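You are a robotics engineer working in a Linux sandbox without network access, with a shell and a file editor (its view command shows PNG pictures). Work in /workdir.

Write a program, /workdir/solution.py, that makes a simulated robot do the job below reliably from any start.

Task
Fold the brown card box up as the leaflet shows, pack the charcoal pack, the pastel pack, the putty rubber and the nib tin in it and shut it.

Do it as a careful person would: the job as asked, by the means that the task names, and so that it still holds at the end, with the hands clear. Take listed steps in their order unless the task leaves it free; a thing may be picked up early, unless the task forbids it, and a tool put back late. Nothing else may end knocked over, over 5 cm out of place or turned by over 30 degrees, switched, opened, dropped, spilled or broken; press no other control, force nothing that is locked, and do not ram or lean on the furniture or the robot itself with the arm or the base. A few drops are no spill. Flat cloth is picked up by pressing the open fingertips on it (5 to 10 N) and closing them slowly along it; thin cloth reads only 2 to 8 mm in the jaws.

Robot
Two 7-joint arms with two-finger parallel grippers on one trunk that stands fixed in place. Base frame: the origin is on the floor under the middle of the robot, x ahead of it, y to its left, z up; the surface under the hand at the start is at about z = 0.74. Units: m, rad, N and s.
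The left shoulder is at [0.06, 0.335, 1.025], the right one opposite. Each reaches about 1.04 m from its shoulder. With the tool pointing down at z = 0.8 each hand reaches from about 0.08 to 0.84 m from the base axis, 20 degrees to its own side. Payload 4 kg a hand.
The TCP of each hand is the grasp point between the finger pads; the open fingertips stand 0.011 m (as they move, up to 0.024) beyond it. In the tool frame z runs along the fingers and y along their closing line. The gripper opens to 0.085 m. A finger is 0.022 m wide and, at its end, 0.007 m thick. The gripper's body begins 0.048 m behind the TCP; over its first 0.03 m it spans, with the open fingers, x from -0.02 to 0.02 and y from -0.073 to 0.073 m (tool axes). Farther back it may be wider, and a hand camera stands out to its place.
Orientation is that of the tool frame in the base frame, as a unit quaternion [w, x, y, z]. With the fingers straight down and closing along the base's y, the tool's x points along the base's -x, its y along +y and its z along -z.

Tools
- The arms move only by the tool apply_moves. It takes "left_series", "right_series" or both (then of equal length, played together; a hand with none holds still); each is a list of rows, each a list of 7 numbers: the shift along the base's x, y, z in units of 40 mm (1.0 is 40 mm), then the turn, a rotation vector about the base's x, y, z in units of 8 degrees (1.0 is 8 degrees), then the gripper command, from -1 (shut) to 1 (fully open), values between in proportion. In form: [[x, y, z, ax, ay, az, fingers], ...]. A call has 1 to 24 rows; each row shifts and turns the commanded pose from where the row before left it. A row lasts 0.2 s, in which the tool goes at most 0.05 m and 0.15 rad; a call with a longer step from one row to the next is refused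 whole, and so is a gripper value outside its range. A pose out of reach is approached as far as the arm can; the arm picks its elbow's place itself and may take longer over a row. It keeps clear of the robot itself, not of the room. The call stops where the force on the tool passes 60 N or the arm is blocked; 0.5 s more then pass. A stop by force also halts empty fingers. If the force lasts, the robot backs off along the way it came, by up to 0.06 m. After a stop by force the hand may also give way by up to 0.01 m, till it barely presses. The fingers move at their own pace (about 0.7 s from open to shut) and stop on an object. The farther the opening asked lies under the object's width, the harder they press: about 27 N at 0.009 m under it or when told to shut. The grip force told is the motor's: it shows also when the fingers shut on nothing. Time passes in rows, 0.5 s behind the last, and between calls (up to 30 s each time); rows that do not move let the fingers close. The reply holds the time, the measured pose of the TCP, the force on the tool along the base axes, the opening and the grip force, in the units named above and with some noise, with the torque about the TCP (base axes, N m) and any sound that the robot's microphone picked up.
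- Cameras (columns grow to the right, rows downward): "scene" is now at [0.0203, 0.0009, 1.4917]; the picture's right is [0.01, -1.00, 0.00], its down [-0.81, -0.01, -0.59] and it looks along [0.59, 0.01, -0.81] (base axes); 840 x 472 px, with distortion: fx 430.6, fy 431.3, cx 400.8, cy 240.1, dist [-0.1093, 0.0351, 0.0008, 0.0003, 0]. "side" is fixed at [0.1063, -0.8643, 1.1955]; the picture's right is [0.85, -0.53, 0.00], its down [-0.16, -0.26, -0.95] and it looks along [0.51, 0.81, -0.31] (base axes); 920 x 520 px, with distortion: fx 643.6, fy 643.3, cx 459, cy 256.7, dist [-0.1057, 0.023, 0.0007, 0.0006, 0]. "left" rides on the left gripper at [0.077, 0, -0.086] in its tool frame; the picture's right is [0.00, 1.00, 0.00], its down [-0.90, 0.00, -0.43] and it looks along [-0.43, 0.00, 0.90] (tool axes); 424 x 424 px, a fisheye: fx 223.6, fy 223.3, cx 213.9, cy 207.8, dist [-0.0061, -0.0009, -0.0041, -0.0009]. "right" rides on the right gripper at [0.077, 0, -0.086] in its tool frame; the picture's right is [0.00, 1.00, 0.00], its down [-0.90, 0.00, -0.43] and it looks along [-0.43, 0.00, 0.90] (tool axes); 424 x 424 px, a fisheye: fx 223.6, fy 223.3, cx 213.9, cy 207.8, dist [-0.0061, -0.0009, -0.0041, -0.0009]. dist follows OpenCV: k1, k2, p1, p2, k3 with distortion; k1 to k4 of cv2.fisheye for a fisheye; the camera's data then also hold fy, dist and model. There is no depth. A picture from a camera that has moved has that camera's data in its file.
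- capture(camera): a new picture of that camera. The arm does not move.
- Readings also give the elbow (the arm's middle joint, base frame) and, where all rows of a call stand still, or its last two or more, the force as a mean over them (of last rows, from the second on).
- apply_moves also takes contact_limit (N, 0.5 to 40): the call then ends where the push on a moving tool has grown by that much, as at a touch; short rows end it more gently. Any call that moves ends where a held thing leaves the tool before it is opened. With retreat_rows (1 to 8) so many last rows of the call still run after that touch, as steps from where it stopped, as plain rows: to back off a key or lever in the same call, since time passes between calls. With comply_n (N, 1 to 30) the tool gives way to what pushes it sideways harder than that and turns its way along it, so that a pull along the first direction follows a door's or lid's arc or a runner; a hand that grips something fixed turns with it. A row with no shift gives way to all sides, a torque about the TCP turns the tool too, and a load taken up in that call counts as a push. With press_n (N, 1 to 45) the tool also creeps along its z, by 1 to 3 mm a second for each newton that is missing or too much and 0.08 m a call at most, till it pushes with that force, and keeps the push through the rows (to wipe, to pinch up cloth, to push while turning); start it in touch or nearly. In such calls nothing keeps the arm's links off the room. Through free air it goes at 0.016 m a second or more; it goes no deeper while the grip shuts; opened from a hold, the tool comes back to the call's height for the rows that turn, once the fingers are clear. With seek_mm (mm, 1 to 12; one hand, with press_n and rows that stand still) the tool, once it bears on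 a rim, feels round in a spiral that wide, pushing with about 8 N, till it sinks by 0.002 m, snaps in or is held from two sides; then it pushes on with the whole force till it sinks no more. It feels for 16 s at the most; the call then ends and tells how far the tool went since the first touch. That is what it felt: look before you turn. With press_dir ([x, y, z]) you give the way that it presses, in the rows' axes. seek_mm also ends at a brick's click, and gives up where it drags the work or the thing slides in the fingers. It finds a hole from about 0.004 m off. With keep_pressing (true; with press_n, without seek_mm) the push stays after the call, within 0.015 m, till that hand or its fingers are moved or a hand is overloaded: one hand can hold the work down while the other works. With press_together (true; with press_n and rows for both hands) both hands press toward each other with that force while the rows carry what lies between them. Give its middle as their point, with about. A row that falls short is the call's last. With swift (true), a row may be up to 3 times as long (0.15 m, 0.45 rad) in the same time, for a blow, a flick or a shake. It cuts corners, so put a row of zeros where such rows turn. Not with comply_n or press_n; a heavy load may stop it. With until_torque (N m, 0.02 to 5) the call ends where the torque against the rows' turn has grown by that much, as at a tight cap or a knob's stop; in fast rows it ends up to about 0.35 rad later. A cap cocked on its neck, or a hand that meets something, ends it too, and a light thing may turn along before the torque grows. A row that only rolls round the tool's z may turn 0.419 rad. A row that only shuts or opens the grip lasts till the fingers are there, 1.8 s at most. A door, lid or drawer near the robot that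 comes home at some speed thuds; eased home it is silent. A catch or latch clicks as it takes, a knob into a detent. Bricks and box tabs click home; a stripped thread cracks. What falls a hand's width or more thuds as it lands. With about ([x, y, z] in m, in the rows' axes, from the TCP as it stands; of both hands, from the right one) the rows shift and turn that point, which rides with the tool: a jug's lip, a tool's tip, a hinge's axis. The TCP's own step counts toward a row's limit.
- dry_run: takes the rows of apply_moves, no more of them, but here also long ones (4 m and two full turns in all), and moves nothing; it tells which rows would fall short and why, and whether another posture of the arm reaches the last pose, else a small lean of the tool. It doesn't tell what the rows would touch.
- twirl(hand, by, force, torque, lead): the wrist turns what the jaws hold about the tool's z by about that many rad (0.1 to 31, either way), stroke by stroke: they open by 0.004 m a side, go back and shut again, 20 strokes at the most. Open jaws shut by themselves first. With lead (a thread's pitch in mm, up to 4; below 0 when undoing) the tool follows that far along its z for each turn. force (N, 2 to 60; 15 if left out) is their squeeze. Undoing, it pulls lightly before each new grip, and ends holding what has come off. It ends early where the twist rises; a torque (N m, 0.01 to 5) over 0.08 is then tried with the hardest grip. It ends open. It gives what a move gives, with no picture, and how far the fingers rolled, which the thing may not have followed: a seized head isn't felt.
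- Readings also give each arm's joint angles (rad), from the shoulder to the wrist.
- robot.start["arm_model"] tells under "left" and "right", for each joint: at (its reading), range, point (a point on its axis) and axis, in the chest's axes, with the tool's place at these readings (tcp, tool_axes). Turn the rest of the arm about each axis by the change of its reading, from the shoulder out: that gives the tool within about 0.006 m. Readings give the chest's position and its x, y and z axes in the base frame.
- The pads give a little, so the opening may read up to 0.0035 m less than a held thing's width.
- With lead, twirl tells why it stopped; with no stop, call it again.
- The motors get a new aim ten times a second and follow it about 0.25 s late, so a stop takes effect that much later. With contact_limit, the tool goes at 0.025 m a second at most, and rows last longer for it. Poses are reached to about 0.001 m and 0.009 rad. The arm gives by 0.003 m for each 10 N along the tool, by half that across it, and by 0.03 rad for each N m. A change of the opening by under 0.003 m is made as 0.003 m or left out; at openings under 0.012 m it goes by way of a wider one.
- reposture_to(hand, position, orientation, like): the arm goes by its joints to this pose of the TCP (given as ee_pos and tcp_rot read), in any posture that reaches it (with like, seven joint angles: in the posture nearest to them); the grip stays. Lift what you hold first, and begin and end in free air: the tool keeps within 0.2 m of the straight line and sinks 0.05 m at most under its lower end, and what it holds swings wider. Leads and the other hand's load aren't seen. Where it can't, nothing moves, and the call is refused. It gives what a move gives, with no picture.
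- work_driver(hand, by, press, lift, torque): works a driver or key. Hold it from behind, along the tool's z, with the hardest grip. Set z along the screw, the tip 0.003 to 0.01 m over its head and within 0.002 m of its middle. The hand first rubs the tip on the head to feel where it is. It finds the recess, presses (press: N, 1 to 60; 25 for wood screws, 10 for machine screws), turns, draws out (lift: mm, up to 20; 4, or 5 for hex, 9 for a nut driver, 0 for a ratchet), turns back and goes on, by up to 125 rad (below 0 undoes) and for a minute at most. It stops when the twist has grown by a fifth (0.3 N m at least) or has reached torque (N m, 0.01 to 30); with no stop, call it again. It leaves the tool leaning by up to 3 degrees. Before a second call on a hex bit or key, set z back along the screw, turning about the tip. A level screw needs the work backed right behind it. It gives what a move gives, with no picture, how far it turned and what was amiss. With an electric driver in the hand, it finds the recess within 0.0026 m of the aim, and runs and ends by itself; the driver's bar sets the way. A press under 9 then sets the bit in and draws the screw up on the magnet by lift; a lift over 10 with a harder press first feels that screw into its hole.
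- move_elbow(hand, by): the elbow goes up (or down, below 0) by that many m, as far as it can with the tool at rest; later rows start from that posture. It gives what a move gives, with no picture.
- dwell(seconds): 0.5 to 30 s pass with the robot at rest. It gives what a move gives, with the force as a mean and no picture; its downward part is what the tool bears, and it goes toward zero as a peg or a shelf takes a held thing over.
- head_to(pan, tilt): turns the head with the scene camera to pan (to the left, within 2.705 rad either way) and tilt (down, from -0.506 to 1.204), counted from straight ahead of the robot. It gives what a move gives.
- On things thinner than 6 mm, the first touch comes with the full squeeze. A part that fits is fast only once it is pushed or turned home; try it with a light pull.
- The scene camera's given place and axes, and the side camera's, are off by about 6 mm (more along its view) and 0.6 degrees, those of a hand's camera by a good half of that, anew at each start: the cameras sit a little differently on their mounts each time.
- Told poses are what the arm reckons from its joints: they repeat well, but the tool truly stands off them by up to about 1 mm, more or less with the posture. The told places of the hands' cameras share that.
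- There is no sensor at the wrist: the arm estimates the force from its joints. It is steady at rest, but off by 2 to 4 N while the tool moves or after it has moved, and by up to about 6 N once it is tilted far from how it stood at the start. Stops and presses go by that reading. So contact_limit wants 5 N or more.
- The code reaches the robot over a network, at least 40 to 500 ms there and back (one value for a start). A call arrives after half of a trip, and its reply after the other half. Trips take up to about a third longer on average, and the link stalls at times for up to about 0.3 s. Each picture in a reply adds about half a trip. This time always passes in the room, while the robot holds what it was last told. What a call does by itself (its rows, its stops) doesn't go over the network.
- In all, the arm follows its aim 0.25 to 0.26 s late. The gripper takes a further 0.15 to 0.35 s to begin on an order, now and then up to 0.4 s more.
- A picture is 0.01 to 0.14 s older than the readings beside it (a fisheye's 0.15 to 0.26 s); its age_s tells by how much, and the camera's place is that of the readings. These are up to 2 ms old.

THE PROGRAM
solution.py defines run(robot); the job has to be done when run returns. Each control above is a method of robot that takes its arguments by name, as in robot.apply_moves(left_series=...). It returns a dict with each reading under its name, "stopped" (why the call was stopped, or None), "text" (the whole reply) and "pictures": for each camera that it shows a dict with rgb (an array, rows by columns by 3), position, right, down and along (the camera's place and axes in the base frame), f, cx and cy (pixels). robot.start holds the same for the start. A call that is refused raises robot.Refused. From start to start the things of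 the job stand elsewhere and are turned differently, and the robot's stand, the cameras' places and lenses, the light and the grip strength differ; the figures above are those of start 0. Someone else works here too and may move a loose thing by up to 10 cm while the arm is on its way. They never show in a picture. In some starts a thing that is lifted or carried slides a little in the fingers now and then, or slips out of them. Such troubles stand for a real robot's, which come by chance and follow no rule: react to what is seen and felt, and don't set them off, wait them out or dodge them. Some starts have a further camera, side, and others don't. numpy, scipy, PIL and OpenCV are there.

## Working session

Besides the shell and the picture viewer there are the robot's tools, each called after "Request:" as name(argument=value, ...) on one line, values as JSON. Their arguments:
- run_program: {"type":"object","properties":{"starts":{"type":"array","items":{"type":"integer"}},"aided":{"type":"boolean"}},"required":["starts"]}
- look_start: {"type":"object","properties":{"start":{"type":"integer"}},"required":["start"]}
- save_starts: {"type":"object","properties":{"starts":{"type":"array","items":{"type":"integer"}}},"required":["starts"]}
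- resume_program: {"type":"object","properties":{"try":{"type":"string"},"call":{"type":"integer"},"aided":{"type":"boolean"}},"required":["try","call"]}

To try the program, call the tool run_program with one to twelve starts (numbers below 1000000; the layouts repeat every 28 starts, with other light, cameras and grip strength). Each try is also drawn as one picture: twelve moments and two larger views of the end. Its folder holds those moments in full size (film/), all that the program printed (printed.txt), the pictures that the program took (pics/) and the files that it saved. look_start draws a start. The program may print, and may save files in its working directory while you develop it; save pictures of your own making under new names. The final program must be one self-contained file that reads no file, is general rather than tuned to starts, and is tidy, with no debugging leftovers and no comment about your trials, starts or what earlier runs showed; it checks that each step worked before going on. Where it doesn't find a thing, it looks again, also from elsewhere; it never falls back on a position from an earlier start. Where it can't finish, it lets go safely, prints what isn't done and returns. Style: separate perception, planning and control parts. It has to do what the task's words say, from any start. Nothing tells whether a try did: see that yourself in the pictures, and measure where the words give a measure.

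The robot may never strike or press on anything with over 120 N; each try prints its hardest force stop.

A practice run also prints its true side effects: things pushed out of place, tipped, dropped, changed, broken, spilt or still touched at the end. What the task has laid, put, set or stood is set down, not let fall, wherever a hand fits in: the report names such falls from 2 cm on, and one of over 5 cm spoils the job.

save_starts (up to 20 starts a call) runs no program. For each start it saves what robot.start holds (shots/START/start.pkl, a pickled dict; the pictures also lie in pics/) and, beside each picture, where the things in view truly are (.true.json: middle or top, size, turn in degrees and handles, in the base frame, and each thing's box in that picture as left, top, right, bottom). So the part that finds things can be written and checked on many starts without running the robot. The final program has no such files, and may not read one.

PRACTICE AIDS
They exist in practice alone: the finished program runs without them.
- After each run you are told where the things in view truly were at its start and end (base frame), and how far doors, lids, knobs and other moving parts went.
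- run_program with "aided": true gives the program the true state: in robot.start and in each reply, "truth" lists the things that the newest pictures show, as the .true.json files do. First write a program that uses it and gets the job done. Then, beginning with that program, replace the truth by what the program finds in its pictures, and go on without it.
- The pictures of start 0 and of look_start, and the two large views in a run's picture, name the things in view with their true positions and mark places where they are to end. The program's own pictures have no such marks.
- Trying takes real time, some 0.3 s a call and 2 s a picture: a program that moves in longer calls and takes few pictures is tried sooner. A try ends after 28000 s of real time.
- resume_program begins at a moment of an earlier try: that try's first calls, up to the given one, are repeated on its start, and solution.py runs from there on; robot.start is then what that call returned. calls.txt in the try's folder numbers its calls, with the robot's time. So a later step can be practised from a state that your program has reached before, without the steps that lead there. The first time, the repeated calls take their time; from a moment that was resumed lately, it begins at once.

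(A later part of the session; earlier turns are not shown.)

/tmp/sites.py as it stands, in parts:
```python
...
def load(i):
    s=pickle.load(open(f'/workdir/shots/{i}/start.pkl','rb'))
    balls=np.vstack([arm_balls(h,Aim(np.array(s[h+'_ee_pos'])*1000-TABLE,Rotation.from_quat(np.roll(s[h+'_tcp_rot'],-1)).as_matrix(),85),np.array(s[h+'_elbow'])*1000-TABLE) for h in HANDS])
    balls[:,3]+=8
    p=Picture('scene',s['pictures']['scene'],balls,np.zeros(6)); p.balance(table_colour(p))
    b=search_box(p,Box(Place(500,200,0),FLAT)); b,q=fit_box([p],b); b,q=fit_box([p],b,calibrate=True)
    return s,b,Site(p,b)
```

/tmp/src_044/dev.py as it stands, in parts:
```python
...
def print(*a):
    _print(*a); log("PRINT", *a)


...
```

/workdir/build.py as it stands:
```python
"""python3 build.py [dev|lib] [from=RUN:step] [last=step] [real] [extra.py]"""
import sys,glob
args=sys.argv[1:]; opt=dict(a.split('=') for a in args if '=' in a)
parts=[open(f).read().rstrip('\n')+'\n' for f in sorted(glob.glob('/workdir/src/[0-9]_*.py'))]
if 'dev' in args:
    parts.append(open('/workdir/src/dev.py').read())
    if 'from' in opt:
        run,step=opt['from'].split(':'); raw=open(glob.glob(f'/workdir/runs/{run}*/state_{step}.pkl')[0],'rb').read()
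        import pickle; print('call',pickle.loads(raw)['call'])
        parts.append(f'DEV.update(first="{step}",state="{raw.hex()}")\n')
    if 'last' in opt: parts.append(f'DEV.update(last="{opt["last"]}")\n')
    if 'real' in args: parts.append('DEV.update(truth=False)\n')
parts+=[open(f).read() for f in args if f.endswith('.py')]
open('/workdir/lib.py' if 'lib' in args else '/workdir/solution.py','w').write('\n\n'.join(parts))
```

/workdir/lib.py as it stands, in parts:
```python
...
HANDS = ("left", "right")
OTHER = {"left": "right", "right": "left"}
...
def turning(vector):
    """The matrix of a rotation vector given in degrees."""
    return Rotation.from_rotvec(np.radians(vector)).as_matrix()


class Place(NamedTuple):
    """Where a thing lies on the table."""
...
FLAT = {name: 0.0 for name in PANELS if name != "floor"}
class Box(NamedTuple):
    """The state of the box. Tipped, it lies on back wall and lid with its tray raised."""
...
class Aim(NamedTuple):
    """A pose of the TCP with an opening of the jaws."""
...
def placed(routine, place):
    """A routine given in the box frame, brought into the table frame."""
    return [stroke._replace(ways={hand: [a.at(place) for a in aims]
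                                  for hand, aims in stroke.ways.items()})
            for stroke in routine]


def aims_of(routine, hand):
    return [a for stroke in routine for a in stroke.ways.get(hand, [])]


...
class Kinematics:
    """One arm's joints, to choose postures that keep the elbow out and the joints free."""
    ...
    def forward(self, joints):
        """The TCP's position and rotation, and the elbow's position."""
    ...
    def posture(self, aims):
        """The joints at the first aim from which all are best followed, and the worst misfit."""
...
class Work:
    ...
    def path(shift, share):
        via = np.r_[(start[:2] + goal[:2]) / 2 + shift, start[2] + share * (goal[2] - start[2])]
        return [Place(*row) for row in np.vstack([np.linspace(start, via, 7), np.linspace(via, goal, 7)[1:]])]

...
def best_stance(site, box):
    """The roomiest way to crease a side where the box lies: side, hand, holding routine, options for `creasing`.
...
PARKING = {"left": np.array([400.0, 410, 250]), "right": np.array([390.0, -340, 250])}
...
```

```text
truly, at the start (base frame, m): brown card box middle [0.528, 0.18, 0.741], turned -13.0 degrees; charcoal pack middle [0.443, -0.073, 0.757], turned 37.0 degrees; brown card box inside top [0.528, 0.182, 0.743], turned -13.0 degrees; pastel pack middle [0.481, -0.132, 0.757], turned 34.0 degrees; putty rubber middle [0.519, -0.19, 0.756], turned 32.0 degrees; nib tin middle [0.557, -0.249, 0.757], turned 33.0 degrees; goods board middle [0.502, -0.163, 0.744], turned 33.0 degrees; brown card box left front ear middle [0.393, 0.106, 0.741], turned to -0.0 degrees (shut 90.0, open 0.0); brown card box left side middle [0.416, 0.206, 0.741], turned to 0.0 degrees (shut 90.0, open 0.0); brown card box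 front wall middle [0.505, 0.082, 0.741], turned to -0.0 degrees (shut 90.0, open 0.0); brown card box wall top middle [0.499, 0.056, 0.741], turned to -0.0 degrees (shut 90.0, open 0.0); brown card box inner wall middle [0.493, 0.03, 0.741], turned to 0.0 degrees (shut 90.0, open 0.0); box leaflet middle [0.808, -0.197, 0.873], turned -102.0 degrees; brown card box left back ear middle [0.439, 0.303, 0.741], turned to 0.0 degrees (shut 90.0, open 0.0); brown card box back wall middle [0.551, 0.278, 0.741], turned to -0.0 degrees (shut 90.0, open 0.0); brown card box right front ear middle [0.617, 0.054, 0.741], turned to -0.0 degrees (shut 90.0, open 0.0)
truly, at the end (base frame, m): brown card box middle [0.47, 0.125, 0.741], turned -2.0 degrees; charcoal pack middle [0.464, 0.128, 0.752], turned 89.0 degrees; brown card box inside top [0.47, 0.127, 0.743], turned -2.0 degrees; pastel pack middle [0.419, 0.129, 0.752], turned 88.0 degrees; putty rubber middle [0.516, 0.101, 0.751], turned 90.0 degrees; nib tin middle [0.519, 0.151, 0.752], turned 1.0 degrees; brown card box left back ear middle [0.407, 0.201, 0.765], turned to 89.4 degrees (shut 90.0, open 0.0); brown card box back wall middle [0.472, 0.203, 0.765], turned to 87.5 degrees (shut 90.0, open 0.0); goods board middle [0.502, -0.164, 0.744], turned 33.0 degrees; brown card box right back ear middle [0.537, 0.197, 0.765], turned to 89.5 degrees (shut 90.0, open 0.0); brown card box lid middle [0.47, 0.132, 0.785], turned to 95.1 degrees (shut 90.0, open 0.0); brown card box left lid wing middle [0.385, 0.133, 0.767], turned to 96.0 degrees (shut 90.0, open 0.0); brown card box left side middle [0.378, 0.128, 0.765], turned to 89.7 degrees (shut 90.0, open 0.0); brown card box right lid wing middle [0.556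, 0.128, 0.767], turned to 94.4 degrees (shut 90.0, open 0.0); brown card box right side middle [0.561, 0.123, 0.765], turned to 89.7 degrees (shut 90.0, open 0.0); brown card box wall top middle [0.468, 0.052, 0.789], turned to 85.2 degrees (shut 90.0, open 0.0)
truly, parts that move: brown card box left front ear turns from 90 (shut) to 0 (open) degrees: -0 at the start, -20.9 to 158.4 on the way, 89.6 at the end; brown card box left side turns from 90 (shut) to 0 (open) degrees: 0 at the start, 0 to 143.6 on the way, 89.7 at the end; brown card box front wall turns from 90 (shut) to 0 (open) degrees: -0 at the start, -0 to 90.7 on the way, 89.4 at the end; brown card box wall top turns from 90 (shut) to 0 (open) degrees: -0 at the start, -0 to 90.4 on the way, 85.2 at the end; brown card box inner wall turns from 90 (shut) to 0 (open) degrees: 0 at the start, 0 to 125.9 on the way, 93.9 at the end; brown card box left back ear turns from 90 (shut) to 0 (open) degrees: 0 at the start, -20.9 to 157.8 on the way, 89.4 at the end; brown card box back wall turns from 90 (shut) to 0 (open) degrees: -0 at the start, -1 to 90.6 on the way, 87.5 at the end; brown card box right front ear turns from 90 (shut) to 0 (open) degrees: -0 at the start, -26.3 to 157.8 on the way, 89.6 at the end

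start 114: the program ran to its end; ended at 1333 s after 511 calls; force stops 0; side effects: none; picture: runs/045_start114/film.png
truly, at the start (base frame, m): brown card box middle [0.474, 0.067, 0.741], turned -56.0 degrees; charcoal pack middle [0.443, -0.382, 0.757], turned 137.0 degrees; brown card box inside top [0.476, 0.068, 0.743], turned -56.0 degrees; pastel pack middle [0.493, -0.334, 0.757], turned 135.0 degrees; putty rubber middle [0.544, -0.286, 0.756], turned 133.0 degrees; nib tin middle [0.595, -0.237, 0.757], turned 134.0 degrees; goods board middle [0.521, -0.308, 0.744], turned 134.0 degrees; brown card box back wall middle [0.557, 0.124, 0.741], turned to -0.0 degrees (shut 90.0, open 0.0); brown card box right side middle [0.539, -0.028, 0.741], turned to 0.0 degrees (shut 90.0, open 0.0); brown card box right back ear middle [0.622, 0.028, 0.741], turned to 0.0 degrees (shut 90.0, open 0.0); brown card box lid middle [0.636, 0.177, 0.741], turned to 0.0 degrees (shut 90.0, open 0.0); brown card box front wall middle [0.392, 0.011, 0.741], turned to -0.0 degrees (shut 90.0, open 0.0); brown card box right lid wing middle [0.697, 0.092, 0.741], turned to 0.0 degrees (shut 90.0, open 0.0); brown card box right front ear middle [0.454, -0.085, 0.741], turned to -0.0 degrees (shut 90.0, open 0.0); brown card box left side middle [0.41, 0.163, 0.741], turned to 0.0 degrees (shut 90.0, open 0.0); brown card box left back ear middle [0.492, 0.218, 0.741], turned to 0.0 degrees (shut 90.0, open 0.0)
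truly, at the end (base frame, m): brown card box middle [0.422, 0.157, 0.741], turned -1.0 degrees; charcoal pack middle [0.415, 0.161, 0.752], turned 90.0 degrees; brown card box inside top [0.422, 0.159, 0.743], turned -1.0 degrees; pastel pack middle [0.372, 0.159, 0.752], turned 89.0 degrees; putty rubber middle [0.469, 0.136, 0.751], turned 90.0 degrees; nib tin middle [0.471, 0.183, 0.752], turned 102.0 degrees; goods board middle [0.521, -0.308, 0.744], turned 134.0 degrees; brown card box back wall middle [0.423, 0.235, 0.765], turned to 87.5 degrees (shut 90.0, open 0.0); brown card box left back ear middle [0.358, 0.232, 0.765], turned to 89.5 degrees (shut 90.0, open 0.0); brown card box right back ear middle [0.488, 0.23, 0.765], turned to 89.6 degrees (shut 90.0, open 0.0); brown card box lid middle [0.422, 0.164, 0.785], turned to 95.1 degrees (shut 90.0, open 0.0); brown card box left lid wing middle [0.336, 0.164, 0.767], turned to 94.8 degrees (shut 90.0, open 0.0); brown card box left side middle [0.33, 0.159, 0.765], turned to 89.7 degrees (shut 90.0, open 0.0); brown card box right lid wing middle [0.508, 0.161, 0.767], turned to 93.3 degrees (shut 90.0, open 0.0); brown card box right side middle [0.513, 0.156, 0.765], turned to 89.7 degrees (shut 90.0, open 0.0); yellow t-shirt middle [0.632, 0.584, 0.775], its own corners (two of the hem, then the upper outer ends) [[0.607, 0.644, 0.741], [0.654, 0.593, 0.741], [0.62, 0.48, 0.742], [0.592, 0.56, 0.741]], the middle of its top edge [0.611, 0.568, 0.817], 17% lying open
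truly, parts that move: brown card box back wall turns from 90 (shut) to 0 (open) degrees: -0 at the start, -1.2 to 90.6 on the way, 87.5 at the end; brown card box right side turns from 90 (shut) to 0 (open) degrees: 0 at the start, 0 to 146.1 on the way, 89.7 at the end; brown card box right back ear turns from 90 (shut) to 0 (open) degrees: 0 at the start, -27.8 to 158.1 on the way, 89.6 at the end; brown card box lid turns from 90 (shut) to 0 (open) degrees: 0 at the start, -1.4 to 95.1 on the way, 95.1 at the end; brown card box front wall turns from 90 (shut) to 0 (open) degrees: -0 at the start, -0 to 90.7 on the way, 89.4 at the end; brown card box right lid wing turns from 90 (shut) to 0 (open) degrees: 0 at the start, 0 to 158.2 on the way, 93.3 at the end; brown card box right front ear turns from 90 (shut) to 0 (open) degrees: -0 at the start, -27.8 to 158.8 on the way, 89.6 at the end; brown card box left side turns from 90 (shut) to 0 (open) degrees: 0 at the start, 0 to 146.5 on the way, 89.7 at the end
Trying to pack the putty rubber: the right hand holds nothing.

start 115: the program ran to its end; ended at 1326 s after 511 calls; force stops 0; side effects: none; picture: runs/045_start115/film.png
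truly, at the start (base frame, m): brown card box middle [0.46, 0.129, 0.741], turned -73.0 degrees; charcoal pack middle [0.461, -0.291, 0.757], turned -138.0 degrees; brown card box inside top [0.462, 0.13, 0.743], turned -73.0 degrees; pastel pack middle [0.418, -0.236, 0.757], turned -140.0 degrees; putty rubber middle [0.374, -0.181, 0.756], turned -143.0 degrees; nib tin middle [0.331, -0.126, 0.757], turned -142.0 degrees; goods board middle [0.394, -0.206, 0.744], turned -142.0 degrees; brown card box front wall middle [0.364, 0.1, 0.741], turned to -0.0 degrees (shut 90.0, open 0.0); brown card box right side middle [0.494, 0.019, 0.741], turned to 0.0 degrees (shut 90.0, open 0.0); brown card box wall top middle [0.338, 0.092, 0.741], turned to -0.0 degrees (shut 90.0, open 0.0); brown card box back wall middle [0.556, 0.159, 0.741], turned to -0.0 degrees (shut 90.0, open 0.0); brown card box left side middle [0.426, 0.239, 0.741], turned to 0.0 degrees (shut 90.0, open 0.0); brown card box right front ear middle [0.396, -0.011, 0.741], turned to -0.0 degrees (shut 90.0, open 0.0); brown card box inner wall middle [0.313, 0.084, 0.741], turned to 0.0 degrees (shut 90.0, open 0.0); brown card box left front ear middle [0.328, 0.209, 0.741], turned to -0.0 degrees (shut 90.0, open 0.0); brown card box right back ear middle [0.589, 0.049, 0.741], turned to 0.0 degrees (shut 90.0, open 0.0)
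truly, at the end (base frame, m): brown card box middle [0.472, 0.123, 0.741], turned -11.0 degrees; charcoal pack middle [0.468, 0.129, 0.752], turned -100.0 degrees; brown card box inside top [0.472, 0.125, 0.743], turned -11.0 degrees; pastel pack middle [0.425, 0.137, 0.752], turned -101.0 degrees; putty rubber middle [0.516, 0.092, 0.751], turned -101.0 degrees; nib tin middle [0.527, 0.142, 0.752], turned 178.0 degrees; goods board middle [0.394, -0.206, 0.744], turned -142.0 degrees; brown card box left back ear middle [0.422, 0.208, 0.765], turned to 89.4 degrees (shut 90.0, open 0.0); brown card box back wall middle [0.486, 0.2, 0.765], turned to 87.5 degrees (shut 90.0, open 0.0); brown card box left lid wing middle [0.389, 0.144, 0.767], turned to 95.1 degrees (shut 90.0, open 0.0); brown card box left side middle [0.382, 0.141, 0.765], turned to 89.7 degrees (shut 90.0, open 0.0); brown card box right back ear middle [0.55, 0.183, 0.765], turned to 89.5 degrees (shut 90.0, open 0.0); brown card box lid middle [0.473, 0.13, 0.785], turned to 95.1 degrees (shut 90.0, open 0.0); yellow t-shirt middle [0.532, 0.684, 0.775], its own corners (two of the hem, then the upper outer ends) [[0.506, 0.744, 0.741], [0.554, 0.693, 0.741], [0.52, 0.581, 0.742], [0.492, 0.66, 0.741]], the middle of its top edge [0.511, 0.668, 0.817], 17% lying open; brown card box right lid wing middle [0.557, 0.112, 0.767], turned to 95.0 degrees (shut 90.0, open 0.0); brown card box right side middle [0.562, 0.106, 0.765], turned to 89.7 degrees (shut 90.0, open 0.0)
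truly, parts that move: brown card box front wall turns from 90 (shut) to 0 (open) degrees: -0 at the start, -0 to 90.7 on the way, 89.4 at the end; brown card box right side turns from 90 (shut) to 0 (open) degrees: 0 at the start, 0 to 145.9 on the way, 89.7 at the end; brown card box wall top turns from 90 (shut) to 0 (open) degrees: -0 at the start, -0 to 90.1 on the way, 84.2 at the end; brown card box back wall turns from 90 (shut) to 0 (open) degrees: -0 at the start, -1.1 to 90.6 on the way, 87.5 at the end; brown card box left side turns from 90 (shut) to 0 (open) degrees: 0 at the start, 0 to 148.8 on the way, 89.7 at the end; brown card box right front ear turns from 90 (shut) to 0 (open) degrees: -0 at the start, -27.4 to 158.7 on the way, 89.6 at the end; brown card box inner wall turns from 90 (shut) to 0 (open) degrees: 0 at the start, 0 to 128.4 on the way, 94.9 at the end; brown card box left front ear turns from 90 (shut) to 0 (open) degrees: -0 at the start, -36.9 to 159.1 on the way, 89.6 at the end
Trying to raise a side: the right hand is 191 mm off its aim and feels 2 N.
Trying to raise a side: the right hand is 192 mm off its aim and feels 2 N.

start 117: the program ran to its end; ended at 1277 s after 495 calls; force stops 0; side effects: none; picture: runs/045_start117/film.png
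truly, at the start (base frame, m): brown card box middle [0.428, 0.158, 0.741], turned -118.0 degrees; charcoal pack middle [0.353, -0.074, 0.757], turned 17.0 degrees; brown card box inside top [0.429, 0.157, 0.743], turned -118.0 degrees; pastel pack middle [0.37, -0.142, 0.757], turned 15.0 degrees; putty rubber middle [0.387, -0.21, 0.756], turned 13.0 degrees; nib tin middle [0.403, -0.278, 0.757], turned 14.0 degrees; brown card box right back ear middle [0.461, 0.009, 0.741], turned to 0.0 degrees (shut 90.0, open 0.0); brown card box back wall middle [0.516, 0.11, 0.741], turned to -0.0 degrees (shut 90.0, open 0.0); brown card box right side middle [0.373, 0.056, 0.741], turned to 0.0 degrees (shut 90.0, open 0.0); brown card box right lid wing middle [0.553, -0.029, 0.741], turned to 0.0 degrees (shut 90.0, open 0.0); brown card box lid middle [0.6, 0.065, 0.741], turned to 0.0 degrees (shut 90.0, open 0.0); goods board middle [0.379, -0.178, 0.744], turned 14.0 degrees; brown card box front wall middle [0.34, 0.205, 0.741], turned to -0.0 degrees (shut 90.0, open 0.0); brown card box right front ear middle [0.283, 0.105, 0.741], turned to -0.0 degrees (shut 90.0, open 0.0); brown card box left back ear middle [0.57, 0.212, 0.741], turned to 0.0 degrees (shut 90.0, open 0.0); brown card box left side middle [0.483, 0.259, 0.741], turned to 0.0 degrees (shut 90.0, open 0.0)
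truly, at the end (base frame, m): brown card box middle [0.481, 0.096, 0.741], turned 0.0 degrees; charcoal pack middle [0.475, 0.097, 0.752], turned -91.0 degrees; brown card box inside top [0.481, 0.098, 0.743], turned 0.0 degrees; pastel pack middle [0.431, 0.1, 0.752], turned -91.0 degrees; putty rubber middle [0.528, 0.073, 0.751], turned -89.0 degrees; nib tin middle [0.531, 0.124, 0.752], turned -17.0 degrees; goods board middle [0.379, -0.178, 0.744], turned 14.0 degrees; brown card box left back ear middle [0.416, 0.17, 0.765], turned to 89.4 degrees (shut 90.0, open 0.0); brown card box back wall middle [0.481, 0.174, 0.765], turned to 87.5 degrees (shut 90.0, open 0.0); brown card box right back ear middle [0.546, 0.169, 0.765], turned to 89.5 degrees (shut 90.0, open 0.0); yellow t-shirt middle [0.532, 0.684, 0.775], its own corners (two of the hem, then the upper outer ends) [[0.506, 0.744, 0.741], [0.554, 0.693, 0.741], [0.52, 0.581, 0.742], [0.492, 0.66, 0.741]], the middle of its top edge [0.511, 0.668, 0.817], 17% lying open; brown card box lid middle [0.481, 0.103, 0.786], turned to 94.6 degrees (shut 90.0, open 0.0); brown card box left lid wing middle [0.395, 0.101, 0.768], turned to 94.9 degrees (shut 90.0, open 0.0); brown card box left side middle [0.389, 0.097, 0.765], turned to 89.6 degrees (shut 90.0, open 0.0); brown card box right lid wing middle [0.568, 0.1, 0.768], turned to 90.6 degrees (shut 90.0, open 0.0); box leaflet middle [0.776, -0.25, 0.873], turned -84.0 degrees
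truly, parts that move: brown card box right back ear turns from 90 (shut) to 0 (open) degrees: 0 at the start, -22.2 to 156.8 on the way, 89.5 at the end; brown card box back wall turns from 90 (shut) to 0 (open) degrees: -0 at the start, -1 to 90.6 on the way, 87.5 at the end; brown card box right side turns from 90 (shut) to 0 (open) degrees: 0 at the start, 0 to 144 on the way, 89.6 at the end; brown card box right lid wing turns from 90 (shut) to 0 (open) degrees: 0 at the start, 0 to 154.1 on the way, 90.6 at the end; brown card box lid turns from 90 (shut) to 0 (open) degrees: 0 at the start, -0.8 to 94.6 on the way, 94.6 at the end; brown card box front wall turns from 90 (shut) to 0 (open) degrees: -0 at the start, -0 to 90.8 on the way, 89.5 at the end; brown card box right front ear turns from 90 (shut) to 0 (open) degrees: -0 at the start, -22.2 to 160.9 on the way, 89.6 at the end; brown card box left back ear turns from 90 (shut) to 0 (open) degrees: 0 at the start, -27.9 to 157.3 on the way, 89.4 at the end
```

```bash
cd /workdir && cp solution.py /workdir/old/solution_045.py
ls runs/045_start115 runs/045_start115/film; head -60 runs/045_start115/calls.txt | cut -c1-220
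```

```text
runs/045_start115:
calls.txt
film
film.png
pics
printed.txt
solution.py

runs/045_start115/film:
00_0s.png
01_97s.png
02_307s.png
03_545s.png
04_733s.png
05_929s.png
06_1094s.png
07_1142s.png
08_1190s.png
09_1237s.png
10_1246s.png
11_1326s.png
1 2.4 s apply_moves
2 3.9 s apply_moves
3 5.1 s head_to
4 5.2 s capture
5 9.7 s reposture_to
6 12.1 s apply_moves
7 12.2 s capture
8 15.2 s apply_moves
9 20.8 s reposture_to
10 22.8 s apply_moves
11 22.9 s capture
12 25.5 s apply_moves
13 31.0 s reposture_to
14 34.2 s apply_moves
15 34.2 s capture
16 37.2 s apply_moves
17 39.0 s reposture_to
18 42.2 s apply_moves
19 42.3 s capture
20 45.4 s apply_moves
21 50.7 s reposture_to
22 53.7 s apply_moves
23 53.8 s capture
24 57.4 s apply_moves
25 63.9 s reposture_to
26 67.1 s apply_moves
27 67.2 s capture
28 71.0 s apply_moves
29 71.0 s capture
30 76.9 s reposture_to
31 81.1 s apply_moves
32 83.1 s apply_moves
33 86.9 s apply_moves
34 87.0 s capture
35 97.5 s reposture_to
36 100.0 s apply_moves
37 100.1 s capture
38 102.3 s apply_moves
39 114.1 s reposture_to
40 118.3 s apply_moves
41 120.3 s apply_moves
42 124.1 s apply_moves
43 124.2 s capture
44 125.3 s reposture_to
45 127.8 s apply_moves
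46 127.9 s capture
47 130.3 s apply_moves
48 142.2 s reposture_to
49 145.6 s apply_moves
50 145.7 s capture
51 145.8 s capture
52 150.5 s apply_moves
53 152.1 s apply_moves
54 161.7 s reposture_to
55 164.6 s apply_moves
56 164.7 s capture
57 164.9 s capture
58 169.8 s apply_moves
59 172.2 s apply_moves
60 174.5 s apply_moves
```

View /workdir/runs/045_start115/film.png

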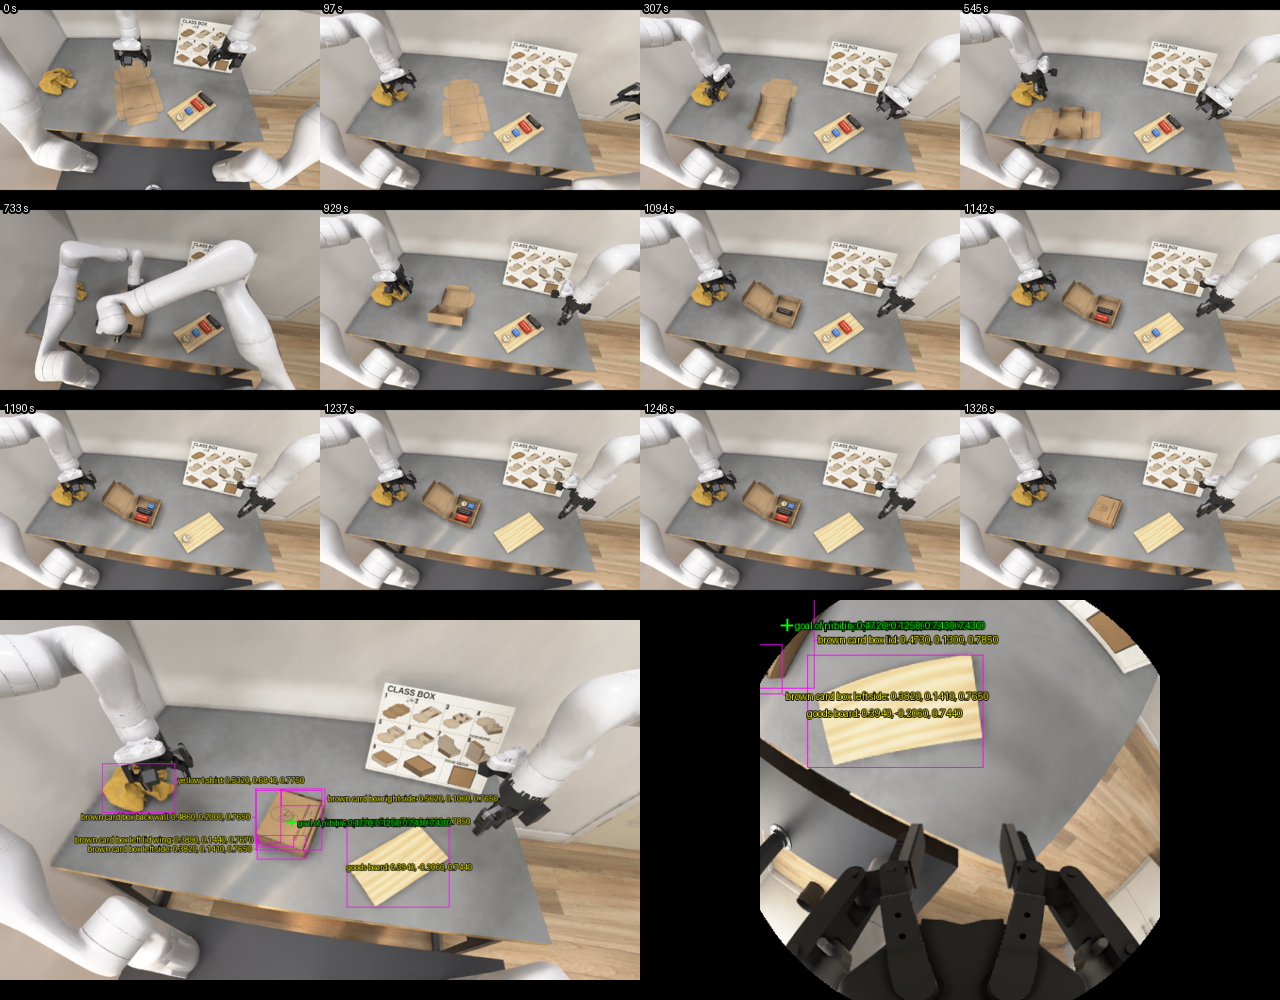

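```bash
cd /workdir && python3 build.py lib && cat > /tmp/f1.py <<'EOF'
import os; os.environ["OMP_NUM_THREADS"]="1"
import sys; sys.path.insert(0,'/workdir')
from lib import *
import pickle
np.set_printoptions(suppress=True,precision=2,linewidth=200)
st=pickle.load(open('/workdir/shots/3/start.pkl','rb'))
print(st.keys())
K={h:Kinematics(st,h) for h in HANDS}
print(K['right'].low,K['right'].high)
class S:
    front=250
    def clearance(self,p): return np.full(p.shape[:-1],100.)
box=Box(Place(460,129,-73),FLAT)
side,hand,hold,opt=best_stance(S(),box)
print(side,hand,opt,[ (h,a.pos) for h,aa in hold[0].ways.items() for a in aa])
h=OTHER[hand]
aims=aims_of(placed(hold,box.place),h)
print(aims[0])
j,c=K[h].posture(aims); print(j,c)
rest=K[h].posture([Aim(PARKING[h], turning((0, 180, 0)), 0)])[0]; print(rest)
jj=np.r_[rest[:6],j[6]]
R=K[h].forward(jj)[1]
print(np.degrees(Rotation.from_matrix(aims[0].rot@R.T).as_rotvec()))
EOF
python3 /tmp/f1.py; ls runs/045_start115/pics | head -30; cat runs/045_start115/printed.txt; grep -n -B6 -A6 "off its aim" runs/044_start1/log.txt | cut -c1-220
```

```text
dict_keys(['stopped', 'text', 'clock', 'left_ee_pos', 'left_tcp_rot', 'left_contact_force', 'left_wrist_torque', 'left_width', 'left_grasp_force', 'left_joint angles', 'left_elbow', 'right_ee_pos', 'right_tcp_rot', 'right_contact_force', 'right_wrist_torque', 'right_width', 'right_grasp_force', 'right_joint angles', 'right_elbow', 'chest position', 'chest axes', 'head pan, tilt', 'pictures', 'arm_model'])
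[-3.05 -2.2  -3.05  0.03 -3.05 -2.04 -3.05] [3.05 2.2  3.05 2.53 3.05 2.04 3.05]
left left {'camera': -1, 'along': 0} [('right', array([ 44.02,   0.  , 125.62]))]
Aim(pos=array([472.87,  86.9 , 125.62]), rot=array([[-0.25,  0.96, -0.15],
       [ 0.83,  0.29,  0.48],
       [ 0.5 ,  0.  , -0.87]]), width=60)
[-0.07  1.24 -1.41  1.48  0.93  1.    0.61] 0.005298115515153873
[-1.07  0.46 -1.44  1.9   0.49  1.22  2.61]
[30.6  -2.04 40.66]
000_left.json
000_left.png
000_right.json
000_right.png
000_scene.json
000_scene.png
000_side.json
000_side.png
005_scene.json
005_scene.png
009_left.json
009_left.png
014_left.json
014_left.png
019_left.json
019_left.png
024_right.json
024_right.png
030_right.json
030_right.png
036_right.json
036_right.png
039_scene.json
039_scene.png
046_scene.json
046_scene.png
050_left.json
050_left.png
058_scene.json
058_scene.png
Trying to raise a side: the right hand is 191 mm off its aim and feels 2 N.
Trying to raise a side: the right hand is 192 mm off its aim and feels 2 N.
29-   72 fly l [-34.6  -0.7 110.3] w60 F[-1.1 -1.4  2.1]  [-1.   0.9 -1.1  1.9  0.3  0.8  1.4]
30-glance 74 [444.  244.2 -90. ]   err [0.2 1.8 0. ] {} 
31-   75  l [-33.8  -0.4  11.9] w60 F[1.9 0.4 1.2]  
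32-   76 press l [-34.6  -0.1   8.6] w61 F[ 2.6 -2.6 30.3]  
33-   ! 77 stopped (left hand): the held thing left the tool; the commanded pose is now the measured one 
34-   79 fly r [130.1  -5.   62.7] w40 F[1.7 1.3 0.7]  [ 0.4  1.  -0.9  1.4  0.8  1.1  0.3]
35:PRINT Trying to raise both sides: the right hand is 25 mm off its aim and feels 1 N.
36-   ! 82 stopped in row 3 (left hand): the held thing left the tool; the commanded pose is now the measured one 
37-look 88 [444.  244.8 -90. ]   err [1.6 1.7 0.3] {'LS': (86, 88), 'RS': (0, 2)} 
38-   90 fly l [-34.2  -0.9 110.2] w61 F[ 0.2 -1.7  1.6]  [-1.   0.9 -1.1  1.9  0.3  0.8  1.4]
39-glance 92 [444.  244.8 -90. ]   err [0.2 1.8 0.2] {} 
40-   93  l [-34.6  -0.9  12.4] w61 F[ 0.8 -0.8  1.3]  
41-   94 press l [-34.7  -0.6   8.6] w62 F[-0.5 -3.6 32.3]  
```

```bash
cd /workdir && cat > solution.py <<'EOF'
def run(robot):
    print(robot.start["text"])
EOF
python3 - <<'EOF'
import json,glob
for f in sorted(glob.glob('/workdir/runs/045_start115/pics/*_right.json'))[:8]:
    d=json.load(open(f)); print(f[-16:], d['position'], d['along'])
EOF
```

```text
s/000_right.json [0.3933, -0.272, 1.1179] [0.4331, 0.0015, -0.9013]
s/024_right.json [0.4144, 0.1095, 1.0352] [0.4309, -0.0006, -0.9024]
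s/030_right.json [0.4911, 0.137, 1.0355] [0.001, -0.4289, -0.9034]
s/036_right.json [0.4904, 0.1375, 1.0358] [-0.4281, 0.0038, -0.9037]
s/067_right.json [0.4671, 0.1094, 0.9781] [-0.0229, 0.0791, -0.9966]
s/120_right.json [0.3765, 0.0652, 0.9591] [0.4298, 0.1077, -0.8965]
s/142_right.json [0.4544, 0.1855, 0.9812] [-0.0006, 0.0773, -0.997]
s/190_right.json [0.4848, 0.0526, 0.9295] [0.4318, 0.271, -0.8603]
```

Request:
resume_program(try="045_start115", call=30)

```text
start 115: the program ran to its end; ended at 77 s after 0 calls; force stops 0; side effects: none; picture: runs/046_start115/film.png
truly, at the start (base frame, m): brown card box middle [0.46, 0.129, 0.741], turned -73.0 degrees; charcoal pack middle [0.461, -0.291, 0.757], turned -138.0 degrees; brown card box inside top [0.462, 0.13, 0.743], turned -73.0 degrees; pastel pack middle [0.418, -0.236, 0.757], turned -140.0 degrees; putty rubber middle [0.374, -0.181, 0.756], turned -143.0 degrees; nib tin middle [0.331, -0.126, 0.757], turned -142.0 degrees; goods board middle [0.394, -0.206, 0.744], turned -142.0 degrees; brown card box front wall middle [0.364, 0.1, 0.741], turned to -0.0 degrees (shut 90.0, open 0.0); brown card box right side middle [0.494, 0.019, 0.741], turned to 0.0 degrees (shut 90.0, open 0.0); brown card box wall top middle [0.338, 0.092, 0.741], turned to -0.0 degrees (shut 90.0, open 0.0); brown card box back wall middle [0.556, 0.159, 0.741], turned to -0.0 degrees (shut 90.0, open 0.0); brown card box left side middle [0.426, 0.239, 0.741], turned to 0.0 degrees (shut 90.0, open 0.0); brown card box right front ear middle [0.396, -0.011, 0.741], turned to -0.0 degrees (shut 90.0, open 0.0); brown card box inner wall middle [0.313, 0.084, 0.741], turned to 0.0 degrees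 (shut 90.0, open 0.0); brown card box left front ear middle [0.328, 0.209, 0.741], turned to -0.0 degrees (shut 90.0, open 0.0); brown card box right back ear middle [0.589, 0.049, 0.741], turned to 0.0 degrees (shut 90.0, open 0.0)
truly, at the end (base frame, m): brown card box middle [0.46, 0.129, 0.741], turned -73.0 degrees; charcoal pack middle [0.461, -0.291, 0.757], turned -138.0 degrees; brown card box inside top [0.462, 0.13, 0.743], turned -73.0 degrees; pastel pack middle [0.418, -0.236, 0.757], turned -140.0 degrees; putty rubber middle [0.374, -0.181, 0.756], turned -143.0 degrees; nib tin middle [0.331, -0.126, 0.757], turned -142.0 degrees; goods board middle [0.394, -0.206, 0.744], turned -142.0 degrees; brown card box left side middle [0.426, 0.239, 0.741], turned to 0.0 degrees (shut 90.0, open 0.0); brown card box left back ear middle [0.521, 0.269, 0.741], turned to 0.0 degrees (shut 90.0, open 0.0); brown card box left front ear middle [0.328, 0.209, 0.741], turned to -0.0 degrees (shut 90.0, open 0.0); brown card box left lid wing middle [0.619, 0.288, 0.741], turned to 0.0 degrees (shut 90.0, open 0.0); yellow t-shirt middle [0.532, 0.684, 0.775], its own corners (two of the hem, then the upper outer ends) [[0.506, 0.744, 0.741], [0.554, 0.693, 0.741], [0.52, 0.581, 0.742], [0.492, 0.66, 0.741]], the middle of its top edge [0.511, 0.668, 0.817], 17% lying open; brown card box back wall middle [0.556, 0.159, 0.741], turned to -0.0 degrees (shut 90.0, open 0.0); brown card box front wall middle [0.364, 0.1, 0.741], turned to -0.0 degrees (shut 90.0, open 0.0); brown card box wall top middle [0.338, 0.092, 0.741], turned to -0.0 degrees (shut 90.0, open 0.0); brown card box right front ear middle [0.396, -0.011, 0.741], turned to -0.0 degrees (shut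 90.0, open 0.0)
truly, parts that move: brown card box front wall turns from 90 (shut) to 0 (open) degrees: -0 at the start, -0 to -0 on the way, -0 at the end; brown card box right side turns from 90 (shut) to 0 (open) degrees: 0 at the start, 0 to 0 on the way, 0 at the end; brown card box wall top turns from 90 (shut) to 0 (open) degrees: -0 at the start, -0 to -0 on the way, -0 at the end; brown card box back wall turns from 90 (shut) to 0 (open) degrees: -0 at the start, -0 to -0 on the way, -0 at the end; brown card box left side turns from 90 (shut) to 0 (open) degrees: 0 at the start, 0 to 0 on the way, 0 at the end; brown card box right front ear turns from 90 (shut) to 0 (open) degrees: -0 at the start, -0 to -0 on the way, -0 at the end; brown card box inner wall turns from 90 (shut) to 0 (open) degrees: 0 at the start, 0 to 0 on the way, 0 at the end; brown card box left front ear turns from 90 (shut) to 0 (open) degrees: -0 at the start, -0 to -0 on the way, -0 at the end
clock: 76.9
left_ee_pos: [0.4001, 0.4091, 0.9901]
left_tcp_rot: [0.001, 0.942, 0.336, 0.001]
left_contact_force: [1.7, 1.5, 1.0]
left_wrist_torque: [-0.11, 0.13, 0.14]
left_width: 0.0851
left_grasp_force: 0.2
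left_joint angles: [-1.213, 0.55, -1.459, 1.847, 0.576, 1.278, -1.098]
left_elbow: [0.1251, 0.5352, 1.387]
right_ee_pos: [0.39, -0.3402, 0.9898]
right_tcp_rot: [0.0, -0.535, 0.845, -0.002]
right_contact_force: [1.0, -0.5, 1.0]
right_wrist_torque: [0.07, 0.15, 0.08]
right_width: 0.0851
right_grasp_force: 0.0
right_joint angles: [-1.052, 0.391, -1.346, 1.901, 0.417, 1.18, -2.454]
right_elbow: [0.128, -0.4688, 1.4161]
chest position: [0.0002, -0.0002, 1.0249]
chest axes: [[1.0, 0.0, 0.0], [0.0, 1.0, 0.0], [0.0, 0.0, 1.0]]
head pan, tilt: [0.15, 0.949]
```

Request:
resume_program(try="045_start115", call=31)

```text
start 115: the program ran to its end; ended at 81 s after 0 calls; force stops 0; side effects: none; picture: runs/047_start115/film.png
truly, at the start (base frame, m): brown card box middle [0.46, 0.129, 0.741], turned -73.0 degrees; charcoal pack middle [0.461, -0.291, 0.757], turned -138.0 degrees; brown card box inside top [0.462, 0.13, 0.743], turned -73.0 degrees; pastel pack middle [0.418, -0.236, 0.757], turned -140.0 degrees; putty rubber middle [0.374, -0.181, 0.756], turned -143.0 degrees; nib tin middle [0.331, -0.126, 0.757], turned -142.0 degrees; goods board middle [0.394, -0.206, 0.744], turned -142.0 degrees; brown card box front wall middle [0.364, 0.1, 0.741], turned to -0.0 degrees (shut 90.0, open 0.0); brown card box right side middle [0.494, 0.019, 0.741], turned to 0.0 degrees (shut 90.0, open 0.0); brown card box wall top middle [0.338, 0.092, 0.741], turned to -0.0 degrees (shut 90.0, open 0.0); brown card box back wall middle [0.556, 0.159, 0.741], turned to -0.0 degrees (shut 90.0, open 0.0); brown card box left side middle [0.426, 0.239, 0.741], turned to 0.0 degrees (shut 90.0, open 0.0); brown card box right front ear middle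 [0.396, -0.011, 0.741], turned to -0.0 degrees (shut 90.0, open 0.0); brown card box inner wall middle [0.313, 0.084, 0.741], turned to 0.0 degrees (shut 90.0, open 0.0); brown card box left front ear middle [0.328, 0.209, 0.741], turned to -0.0 degrees (shut 90.0, open 0.0); brown card box right back ear middle [0.589, 0.049, 0.741], turned to 0.0 degrees (shut 90.0, open 0.0)
truly, at the end (base frame, m): brown card box middle [0.46, 0.129, 0.741], turned -73.0 degrees; charcoal pack middle [0.461, -0.291, 0.757], turned -138.0 degrees; brown card box inside top [0.462, 0.13, 0.743], turned -73.0 degrees; pastel pack middle [0.418, -0.236, 0.757], turned -140.0 degrees; putty rubber middle [0.374, -0.181, 0.756], turned -143.0 degrees; nib tin middle [0.331, -0.126, 0.757], turned -142.0 degrees; brown card box right front ear middle [0.396, -0.011, 0.741], turned to -0.0 degrees (shut 90.0, open 0.0); brown card box right side middle [0.494, 0.019, 0.741], turned to 0.0 degrees (shut 90.0, open 0.0); goods board middle [0.394, -0.206, 0.744], turned -142.0 degrees; brown card box front wall middle [0.364, 0.1, 0.741], turned to -0.0 degrees (shut 90.0, open 0.0); brown card box right back ear middle [0.589, 0.049, 0.741], turned to 0.0 degrees (shut 90.0, open 0.0); brown card box wall top middle [0.338, 0.092, 0.741], turned to -0.0 degrees (shut 90.0, open 0.0); brown card box left side middle [0.426, 0.239, 0.741], turned to 0.0 degrees (shut 90.0, open 0.0); brown card box inner wall middle [0.313, 0.084, 0.741], turned to 0.0 degrees (shut 90.0, open 0.0); brown card box left back ear middle [0.521, 0.269, 0.741], turned to 0.0 degrees (shut 90.0, open 0.0); brown card box left front ear middle [0.328, 0.209, 0.741], turned to -0.0 degrees (shut 90.0, open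 0.0)
truly, parts that move: brown card box front wall turns from 90 (shut) to 0 (open) degrees: -0 at the start, -0 to -0 on the way, -0 at the end; brown card box right side turns from 90 (shut) to 0 (open) degrees: 0 at the start, 0 to 0 on the way, 0 at the end; brown card box wall top turns from 90 (shut) to 0 (open) degrees: -0 at the start, -0 to -0 on the way, -0 at the end; brown card box back wall turns from 90 (shut) to 0 (open) degrees: -0 at the start, -0 to -0 on the way, -0 at the end; brown card box left side turns from 90 (shut) to 0 (open) degrees: 0 at the start, 0 to 0 on the way, 0 at the end; brown card box right front ear turns from 90 (shut) to 0 (open) degrees: -0 at the start, -0 to -0 on the way, -0 at the end; brown card box inner wall turns from 90 (shut) to 0 (open) degrees: 0 at the start, 0 to 0 on the way, 0 at the end; brown card box left front ear turns from 90 (shut) to 0 (open) degrees: -0 at the start, -0 to -0 on the way, -0 at the end
clock: 81.1
left_ee_pos: [0.4001, 0.4091, 0.9901]
left_tcp_rot: [0.001, 0.942, 0.336, 0.001]
left_contact_force: [2.4, 1.2, 0.6]
left_wrist_torque: [-0.11, 0.31, 0.12]
left_width: 0.0851
left_grasp_force: 0.2
left_joint angles: [-1.213, 0.55, -1.459, 1.847, 0.576, 1.278, -1.098]
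left_elbow: [0.1251, 0.5352, 1.387]
right_ee_pos: [0.4428, -0.069, 0.9703]
right_tcp_rot: [-0.153, 0.182, 0.965, 0.114]
right_contact_force: [1.2, 0.3, 1.1]
right_wrist_torque: [-0.14, -0.01, 0.11]
right_width: 0.0683
right_grasp_force: 0.0
right_joint angles: [1.084, 1.056, 1.674, 1.517, -1.197, 2.049, -3.065]
right_elbow: [0.244, -0.0088, 1.2261]
right hand out of reach, approached as far as the arm can: row 13 (row 13: joint 6, 7 at its end (1 is at the shoulder); short by 0.022 m and 0.122 rad)
right joints allow a turn about the tool's z of: [0.0, -6.283]
chest position: [0.0002, -0.0002, 1.0249]
chest axes: [[1.0, 0.0, 0.0], [0.0, 1.0, 0.0], [0.0, 0.0, 1.0]]
head pan, tilt: [0.15, 0.949]
```

```bash
cd /workdir && cp old/solution_045.py solution.py && for s in 131 135 137 114; do echo $s; ls runs/045_start$s/pics | grep png | tail -32 | tr '\n' ' '; echo; done; cat mont.py; grep -n -B14 -A8 "holds nothing" runs/044_start7/log.txt runs/044_start16/log.txt | cut -c1-200
```

```text
131
439_left.png 441_scene.png 444_right.png 451_scene.png 452_right.png 459_scene.png 462_left.png 464_scene.png 465_scene.png 468_right.png 475_scene.png 476_right.png 483_scene.png 486_left.png 488_scene.png 489_scene.png 492_right.png 499_scene.png 500_right.png 507_scene.png 510_left.png 512_scene.png 513_scene.png 514_scene.png 515_scene.png 516_scene.png 519_scene.png 520_right.png 524_scene.png 525_left.png 545_scene.png 548_left.png 
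135
437_left.png 439_scene.png 442_right.png 449_scene.png 450_right.png 457_scene.png 460_left.png 462_scene.png 463_scene.png 466_right.png 473_scene.png 474_right.png 480_scene.png 483_left.png 485_scene.png 486_scene.png 489_right.png 496_scene.png 497_right.png 504_scene.png 507_left.png 509_scene.png 510_scene.png 511_scene.png 512_scene.png 513_scene.png 516_scene.png 517_right.png 521_scene.png 522_left.png 542_scene.png 545_left.png 
137
441_left.png 443_scene.png 446_right.png 453_scene.png 454_right.png 461_scene.png 464_left.png 466_scene.png 467_scene.png 470_right.png 477_scene.png 478_right.png 485_scene.png 488_left.png 490_scene.png 491_scene.png 494_right.png 501_scene.png 502_right.png 509_scene.png 512_left.png 514_scene.png 515_scene.png 516_scene.png 517_scene.png 518_scene.png 521_scene.png 522_right.png 526_scene.png 527_left.png 548_scene.png 551_left.png 
114
433_right.png 440_scene.png 443_left.png 445_scene.png 446_scene.png 449_right.png 455_scene.png 458_left.png 460_scene.png 463_right.png 470_scene.png 471_right.png 478_scene.png 481_left.png 483_scene.png 484_scene.png 487_right.png 494_scene.png 495_right.png 502_scene.png 505_left.png 507_scene.png 508_scene.png 509_scene.png 510_scene.png 511_scene.png 514_scene.png 515_right.png 519_scene.png 520_left.png 541_scene.png 544_left.png 
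import sys,glob,cv2,numpy as np,os
def mont(files,out='pics/m.png',h=480,cols=3):
    ims=[cv2.imread(f) if isinstance(f,str) else f for f in files]
    ims=[cv2.resize(i,(int(i.shape[1]*h/i.shape[0]),h),interpolation=cv2.INTER_CUBIC) for i in ims]
    for i,f in zip(ims,files):
        if isinstance(f,str): cv2.putText(i,os.path.basename(f)[:-4],(3,14),0,0.5,(0,0,255),1)
    rows=[np.hstack(ims[i:i+cols]) for i in range(0,len(ims),cols)]
    W=max(r.shape[1] for r in rows)
    cv2.imwrite(out,np.vstack([np.pad(r,((0,0),(0,W-r.shape[1]),(0,0))) for r in rows]))
if __name__=='__main__':
    run=sorted(glob.glob('runs/*'))[-1] if sys.argv[1]=='-' else glob.glob('runs/'+sys.argv[1]+'*')[0]
    fs=[f for f in sorted(glob.glob(run+'/pics/*.png')) if not os.path.basename(f).startswith('000')]
    print([os.path.basename(f)[:-4] for f in fs])
    sel=eval('np.array(fs)[np.s_[%s]]'%sys.argv[2]) if len(sys.argv)>2 else fs
    mont([str(x) for x in sel],h=int(sys.argv[4]) if len(sys.argv)>4 else 480,cols=int(sys.argv[3]) if len(sys.argv)>3 else 3)
runs/044_start7/log.txt-227-below putty rubber [ 453.8 -287.5   45. ] (array([-0.2,  0.5]), 0, [0.748, 0.765])
runs/044_start7/log.txt-228-below nib tin [ 450.  -283.8    0. ] (array([ 46. , -44.8]), -46, [0.748, 0.766])
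runs/044_start7/log.txt-229-      held 370 1099.2 char [-1.8 -0.3 11.7] [0.748, 0.766] 0
runs/044_start7/log.txt-230-   ! 370 stopped in row 23 (right hand): the force on the tool changed by as much as was asked; the commanded pose now lies on the row's line, as far along as the tool got 
runs/044_start7/log.txt-231-   feel 370 8.6 [ 0.5 -0.6  2.3]
runs/044_start7/log.txt-232-      held 371 1100.2 char [-0.5  0.6 19.1] [0.748, 0.766] 0
runs/044_start7/log.txt-233-   371  r [  76.7 -485.    15.9] w50 F[ 1.3 -0.9  0.1]  
runs/044_start7/log.txt-234-      held 372 1103.3 char [-0.8  0.5 19. ] [0.748, 0.766] 21
runs/044_start7/log.txt-235-   372  r [  76.9 -484.9   13. ] w29 F[ 1.3 -0.8  0.1]  
runs/044_start7/log.txt-236-      held 373 1104.9 char [-0.6  0.8 19.3] [0.805, 0.823] 21
runs/044_start7/log.txt-237-   373  r [  77.6 -484.8   70.3] w29 F[ 1.3  0.2 -0.6]  
runs/044_start7/log.txt-238-   MOVED 374 apply_moves charcoal pack [-72. 485. -62.] 39
runs/044_start7/log.txt-239-   ! 374 stopped in row 23 (right hand): the held thing left the tool; the commanded pose is now the measured one 
runs/044_start7/log.txt-240-   375  r [ 0.6  4.4 69.7] w24 F[-0.3 -1.7  1.5]  
runs/044_start7/log.txt:241:PRINT Trying to pack the charcoal pack: the right hand holds nothing.
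runs/044_start7/log.txt-242-look 381 [482.2 101.2  -0.4]   err [ 0.4 -0.7  0.2] {} 
runs/044_start7/log.txt-243-find 382 1 charcoal pack [477.5  97.5  90. ] (array([-5.5, -1.5]), 1, [0.743, 0.761])
runs/044_start7/log.txt-244-below charcoal pack [483.8 102.5  90. ] (array([0.8, 3.5]), 1, [0.743, 0.761])
runs/044_start7/log.txt-245-      held 387 1140.6 char [-4.1 -1.4 11.7] [0.743, 0.761] 0
runs/044_start7/log.txt-246-   ! 387 stopped in row 24 (right hand): the force on the tool changed by as much as was asked; the commanded pose now lies on the row's line, as far along as the tool got 
runs/044_start7/log.txt-247-   feel 387 3.5 [ 0.  -1.3  3.4]
runs/044_start7/log.txt-248-      held 388 1141.6 char [-3.6 -1.3 19.2] [0.743, 0.761] 0
runs/044_start7/log.txt-249-   388  r [ 1.6  2.1 11. ] w50 F[0.1 0.9 0.6]  
--
runs/044_start16/log.txt-283-      held 419 1137.2 past [ 1.9  0.4 18.6] [0.743, 0.761] 0
runs/044_start16/log.txt-284-   419  r [-49.5   3.3  10.4] w50 F[1.3 1.7 3.4]  
runs/044_start16/log.txt-285-   420  r [-49.6   3.3 111.6] w50 F[1.1 0.9 0.6]  
runs/044_start16/log.txt-286-look 426 [483.9 108.8 -10.6]   err [ 0.  -0.7 -0.2] {} 
runs/044_start16/log.txt-287-find 427 1 pastel pack [432.5 120.   80. ] (array([-3.5, -2. ]), 1, [0.743, 0.761])
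runs/044_start16/log.txt-288-== pack the putty rubber 427 1150
runs/044_start16/log.txt-289-find 428 1 putty rubber [ 457.5 -230.   100. ] (array([-3.5, -2. ]), -2, [0.748, 0.765])
runs/044_start16/log.txt-290-below putty rubber [ 460. -230.  100.] (array([-1., -2.]), -2, [0.748, 0.765])
runs/044_start16/log.txt-291-below nib tin [ 391.2 -246.2    0. ] (array([-1.8, -2.2]), 77, [0.748, 0.766])
runs/044_start16/log.txt-292-   MOVED 433 apply_moves putty rubber [61. 40.  0.] -2
runs/044_start16/log.txt-293-   ! 433 stopped in row 23 (right hand): the force on the tool changed by as much as was asked; the commanded pose now lies on the row's line, as far along as the tool got
runs/044_start16/log.txt-294-   feel 433 8.3 [2.1 1.  4.7]
runs/044_start16/log.txt-295-   434  r [  39.6 -336.    15. ] w52 F[2.1 2.4 0.3]  
runs/044_start16/log.txt-296-   435  r [  39.5 -336.1   11.5] w26 F[2.2 2.6 0.3]  
runs/044_start16/log.txt:297:PRINT Trying to pack the putty rubber: the right hand holds nothing.
runs/044_start16/log.txt-298-look 441 [483.9 108.8 -10.6]   err [-0.2 -0.6 -0.3] {} 
runs/044_start16/log.txt-299-find 442 1 putty rubber [ 527.5 -185.   100. ] (array([-2.5, -2. ]), -2, [0.748, 0.765])
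runs/044_start16/log.txt-300-below putty rubber [ 530.  -183.8  100. ] (array([ 0. , -0.8]), -2, [0.748, 0.765])
runs/044_start16/log.txt-301-below nib tin [ 390.  -246.2    0. ] (array([-3. , -2.2]), 77, [0.748, 0.766])
runs/044_start16/log.txt-302-      held 447 1196.6 putt [ 1.1  0.  12. ] [0.748, 0.765] 0
runs/044_start16/log.txt-303-   ! 447 stopped in row 23 (right hand): the force on the tool changed by as much as was asked; the commanded pose now lies on the row's line, as far along as the tool got
runs/044_start16/log.txt-304-   feel 447 8.2 [0.  2.4 3.7]
runs/044_start16/log.txt-305-      held 448 1197.4 putt [ 0.1  0.2 20.2] [0.748, 0.765] 0
```

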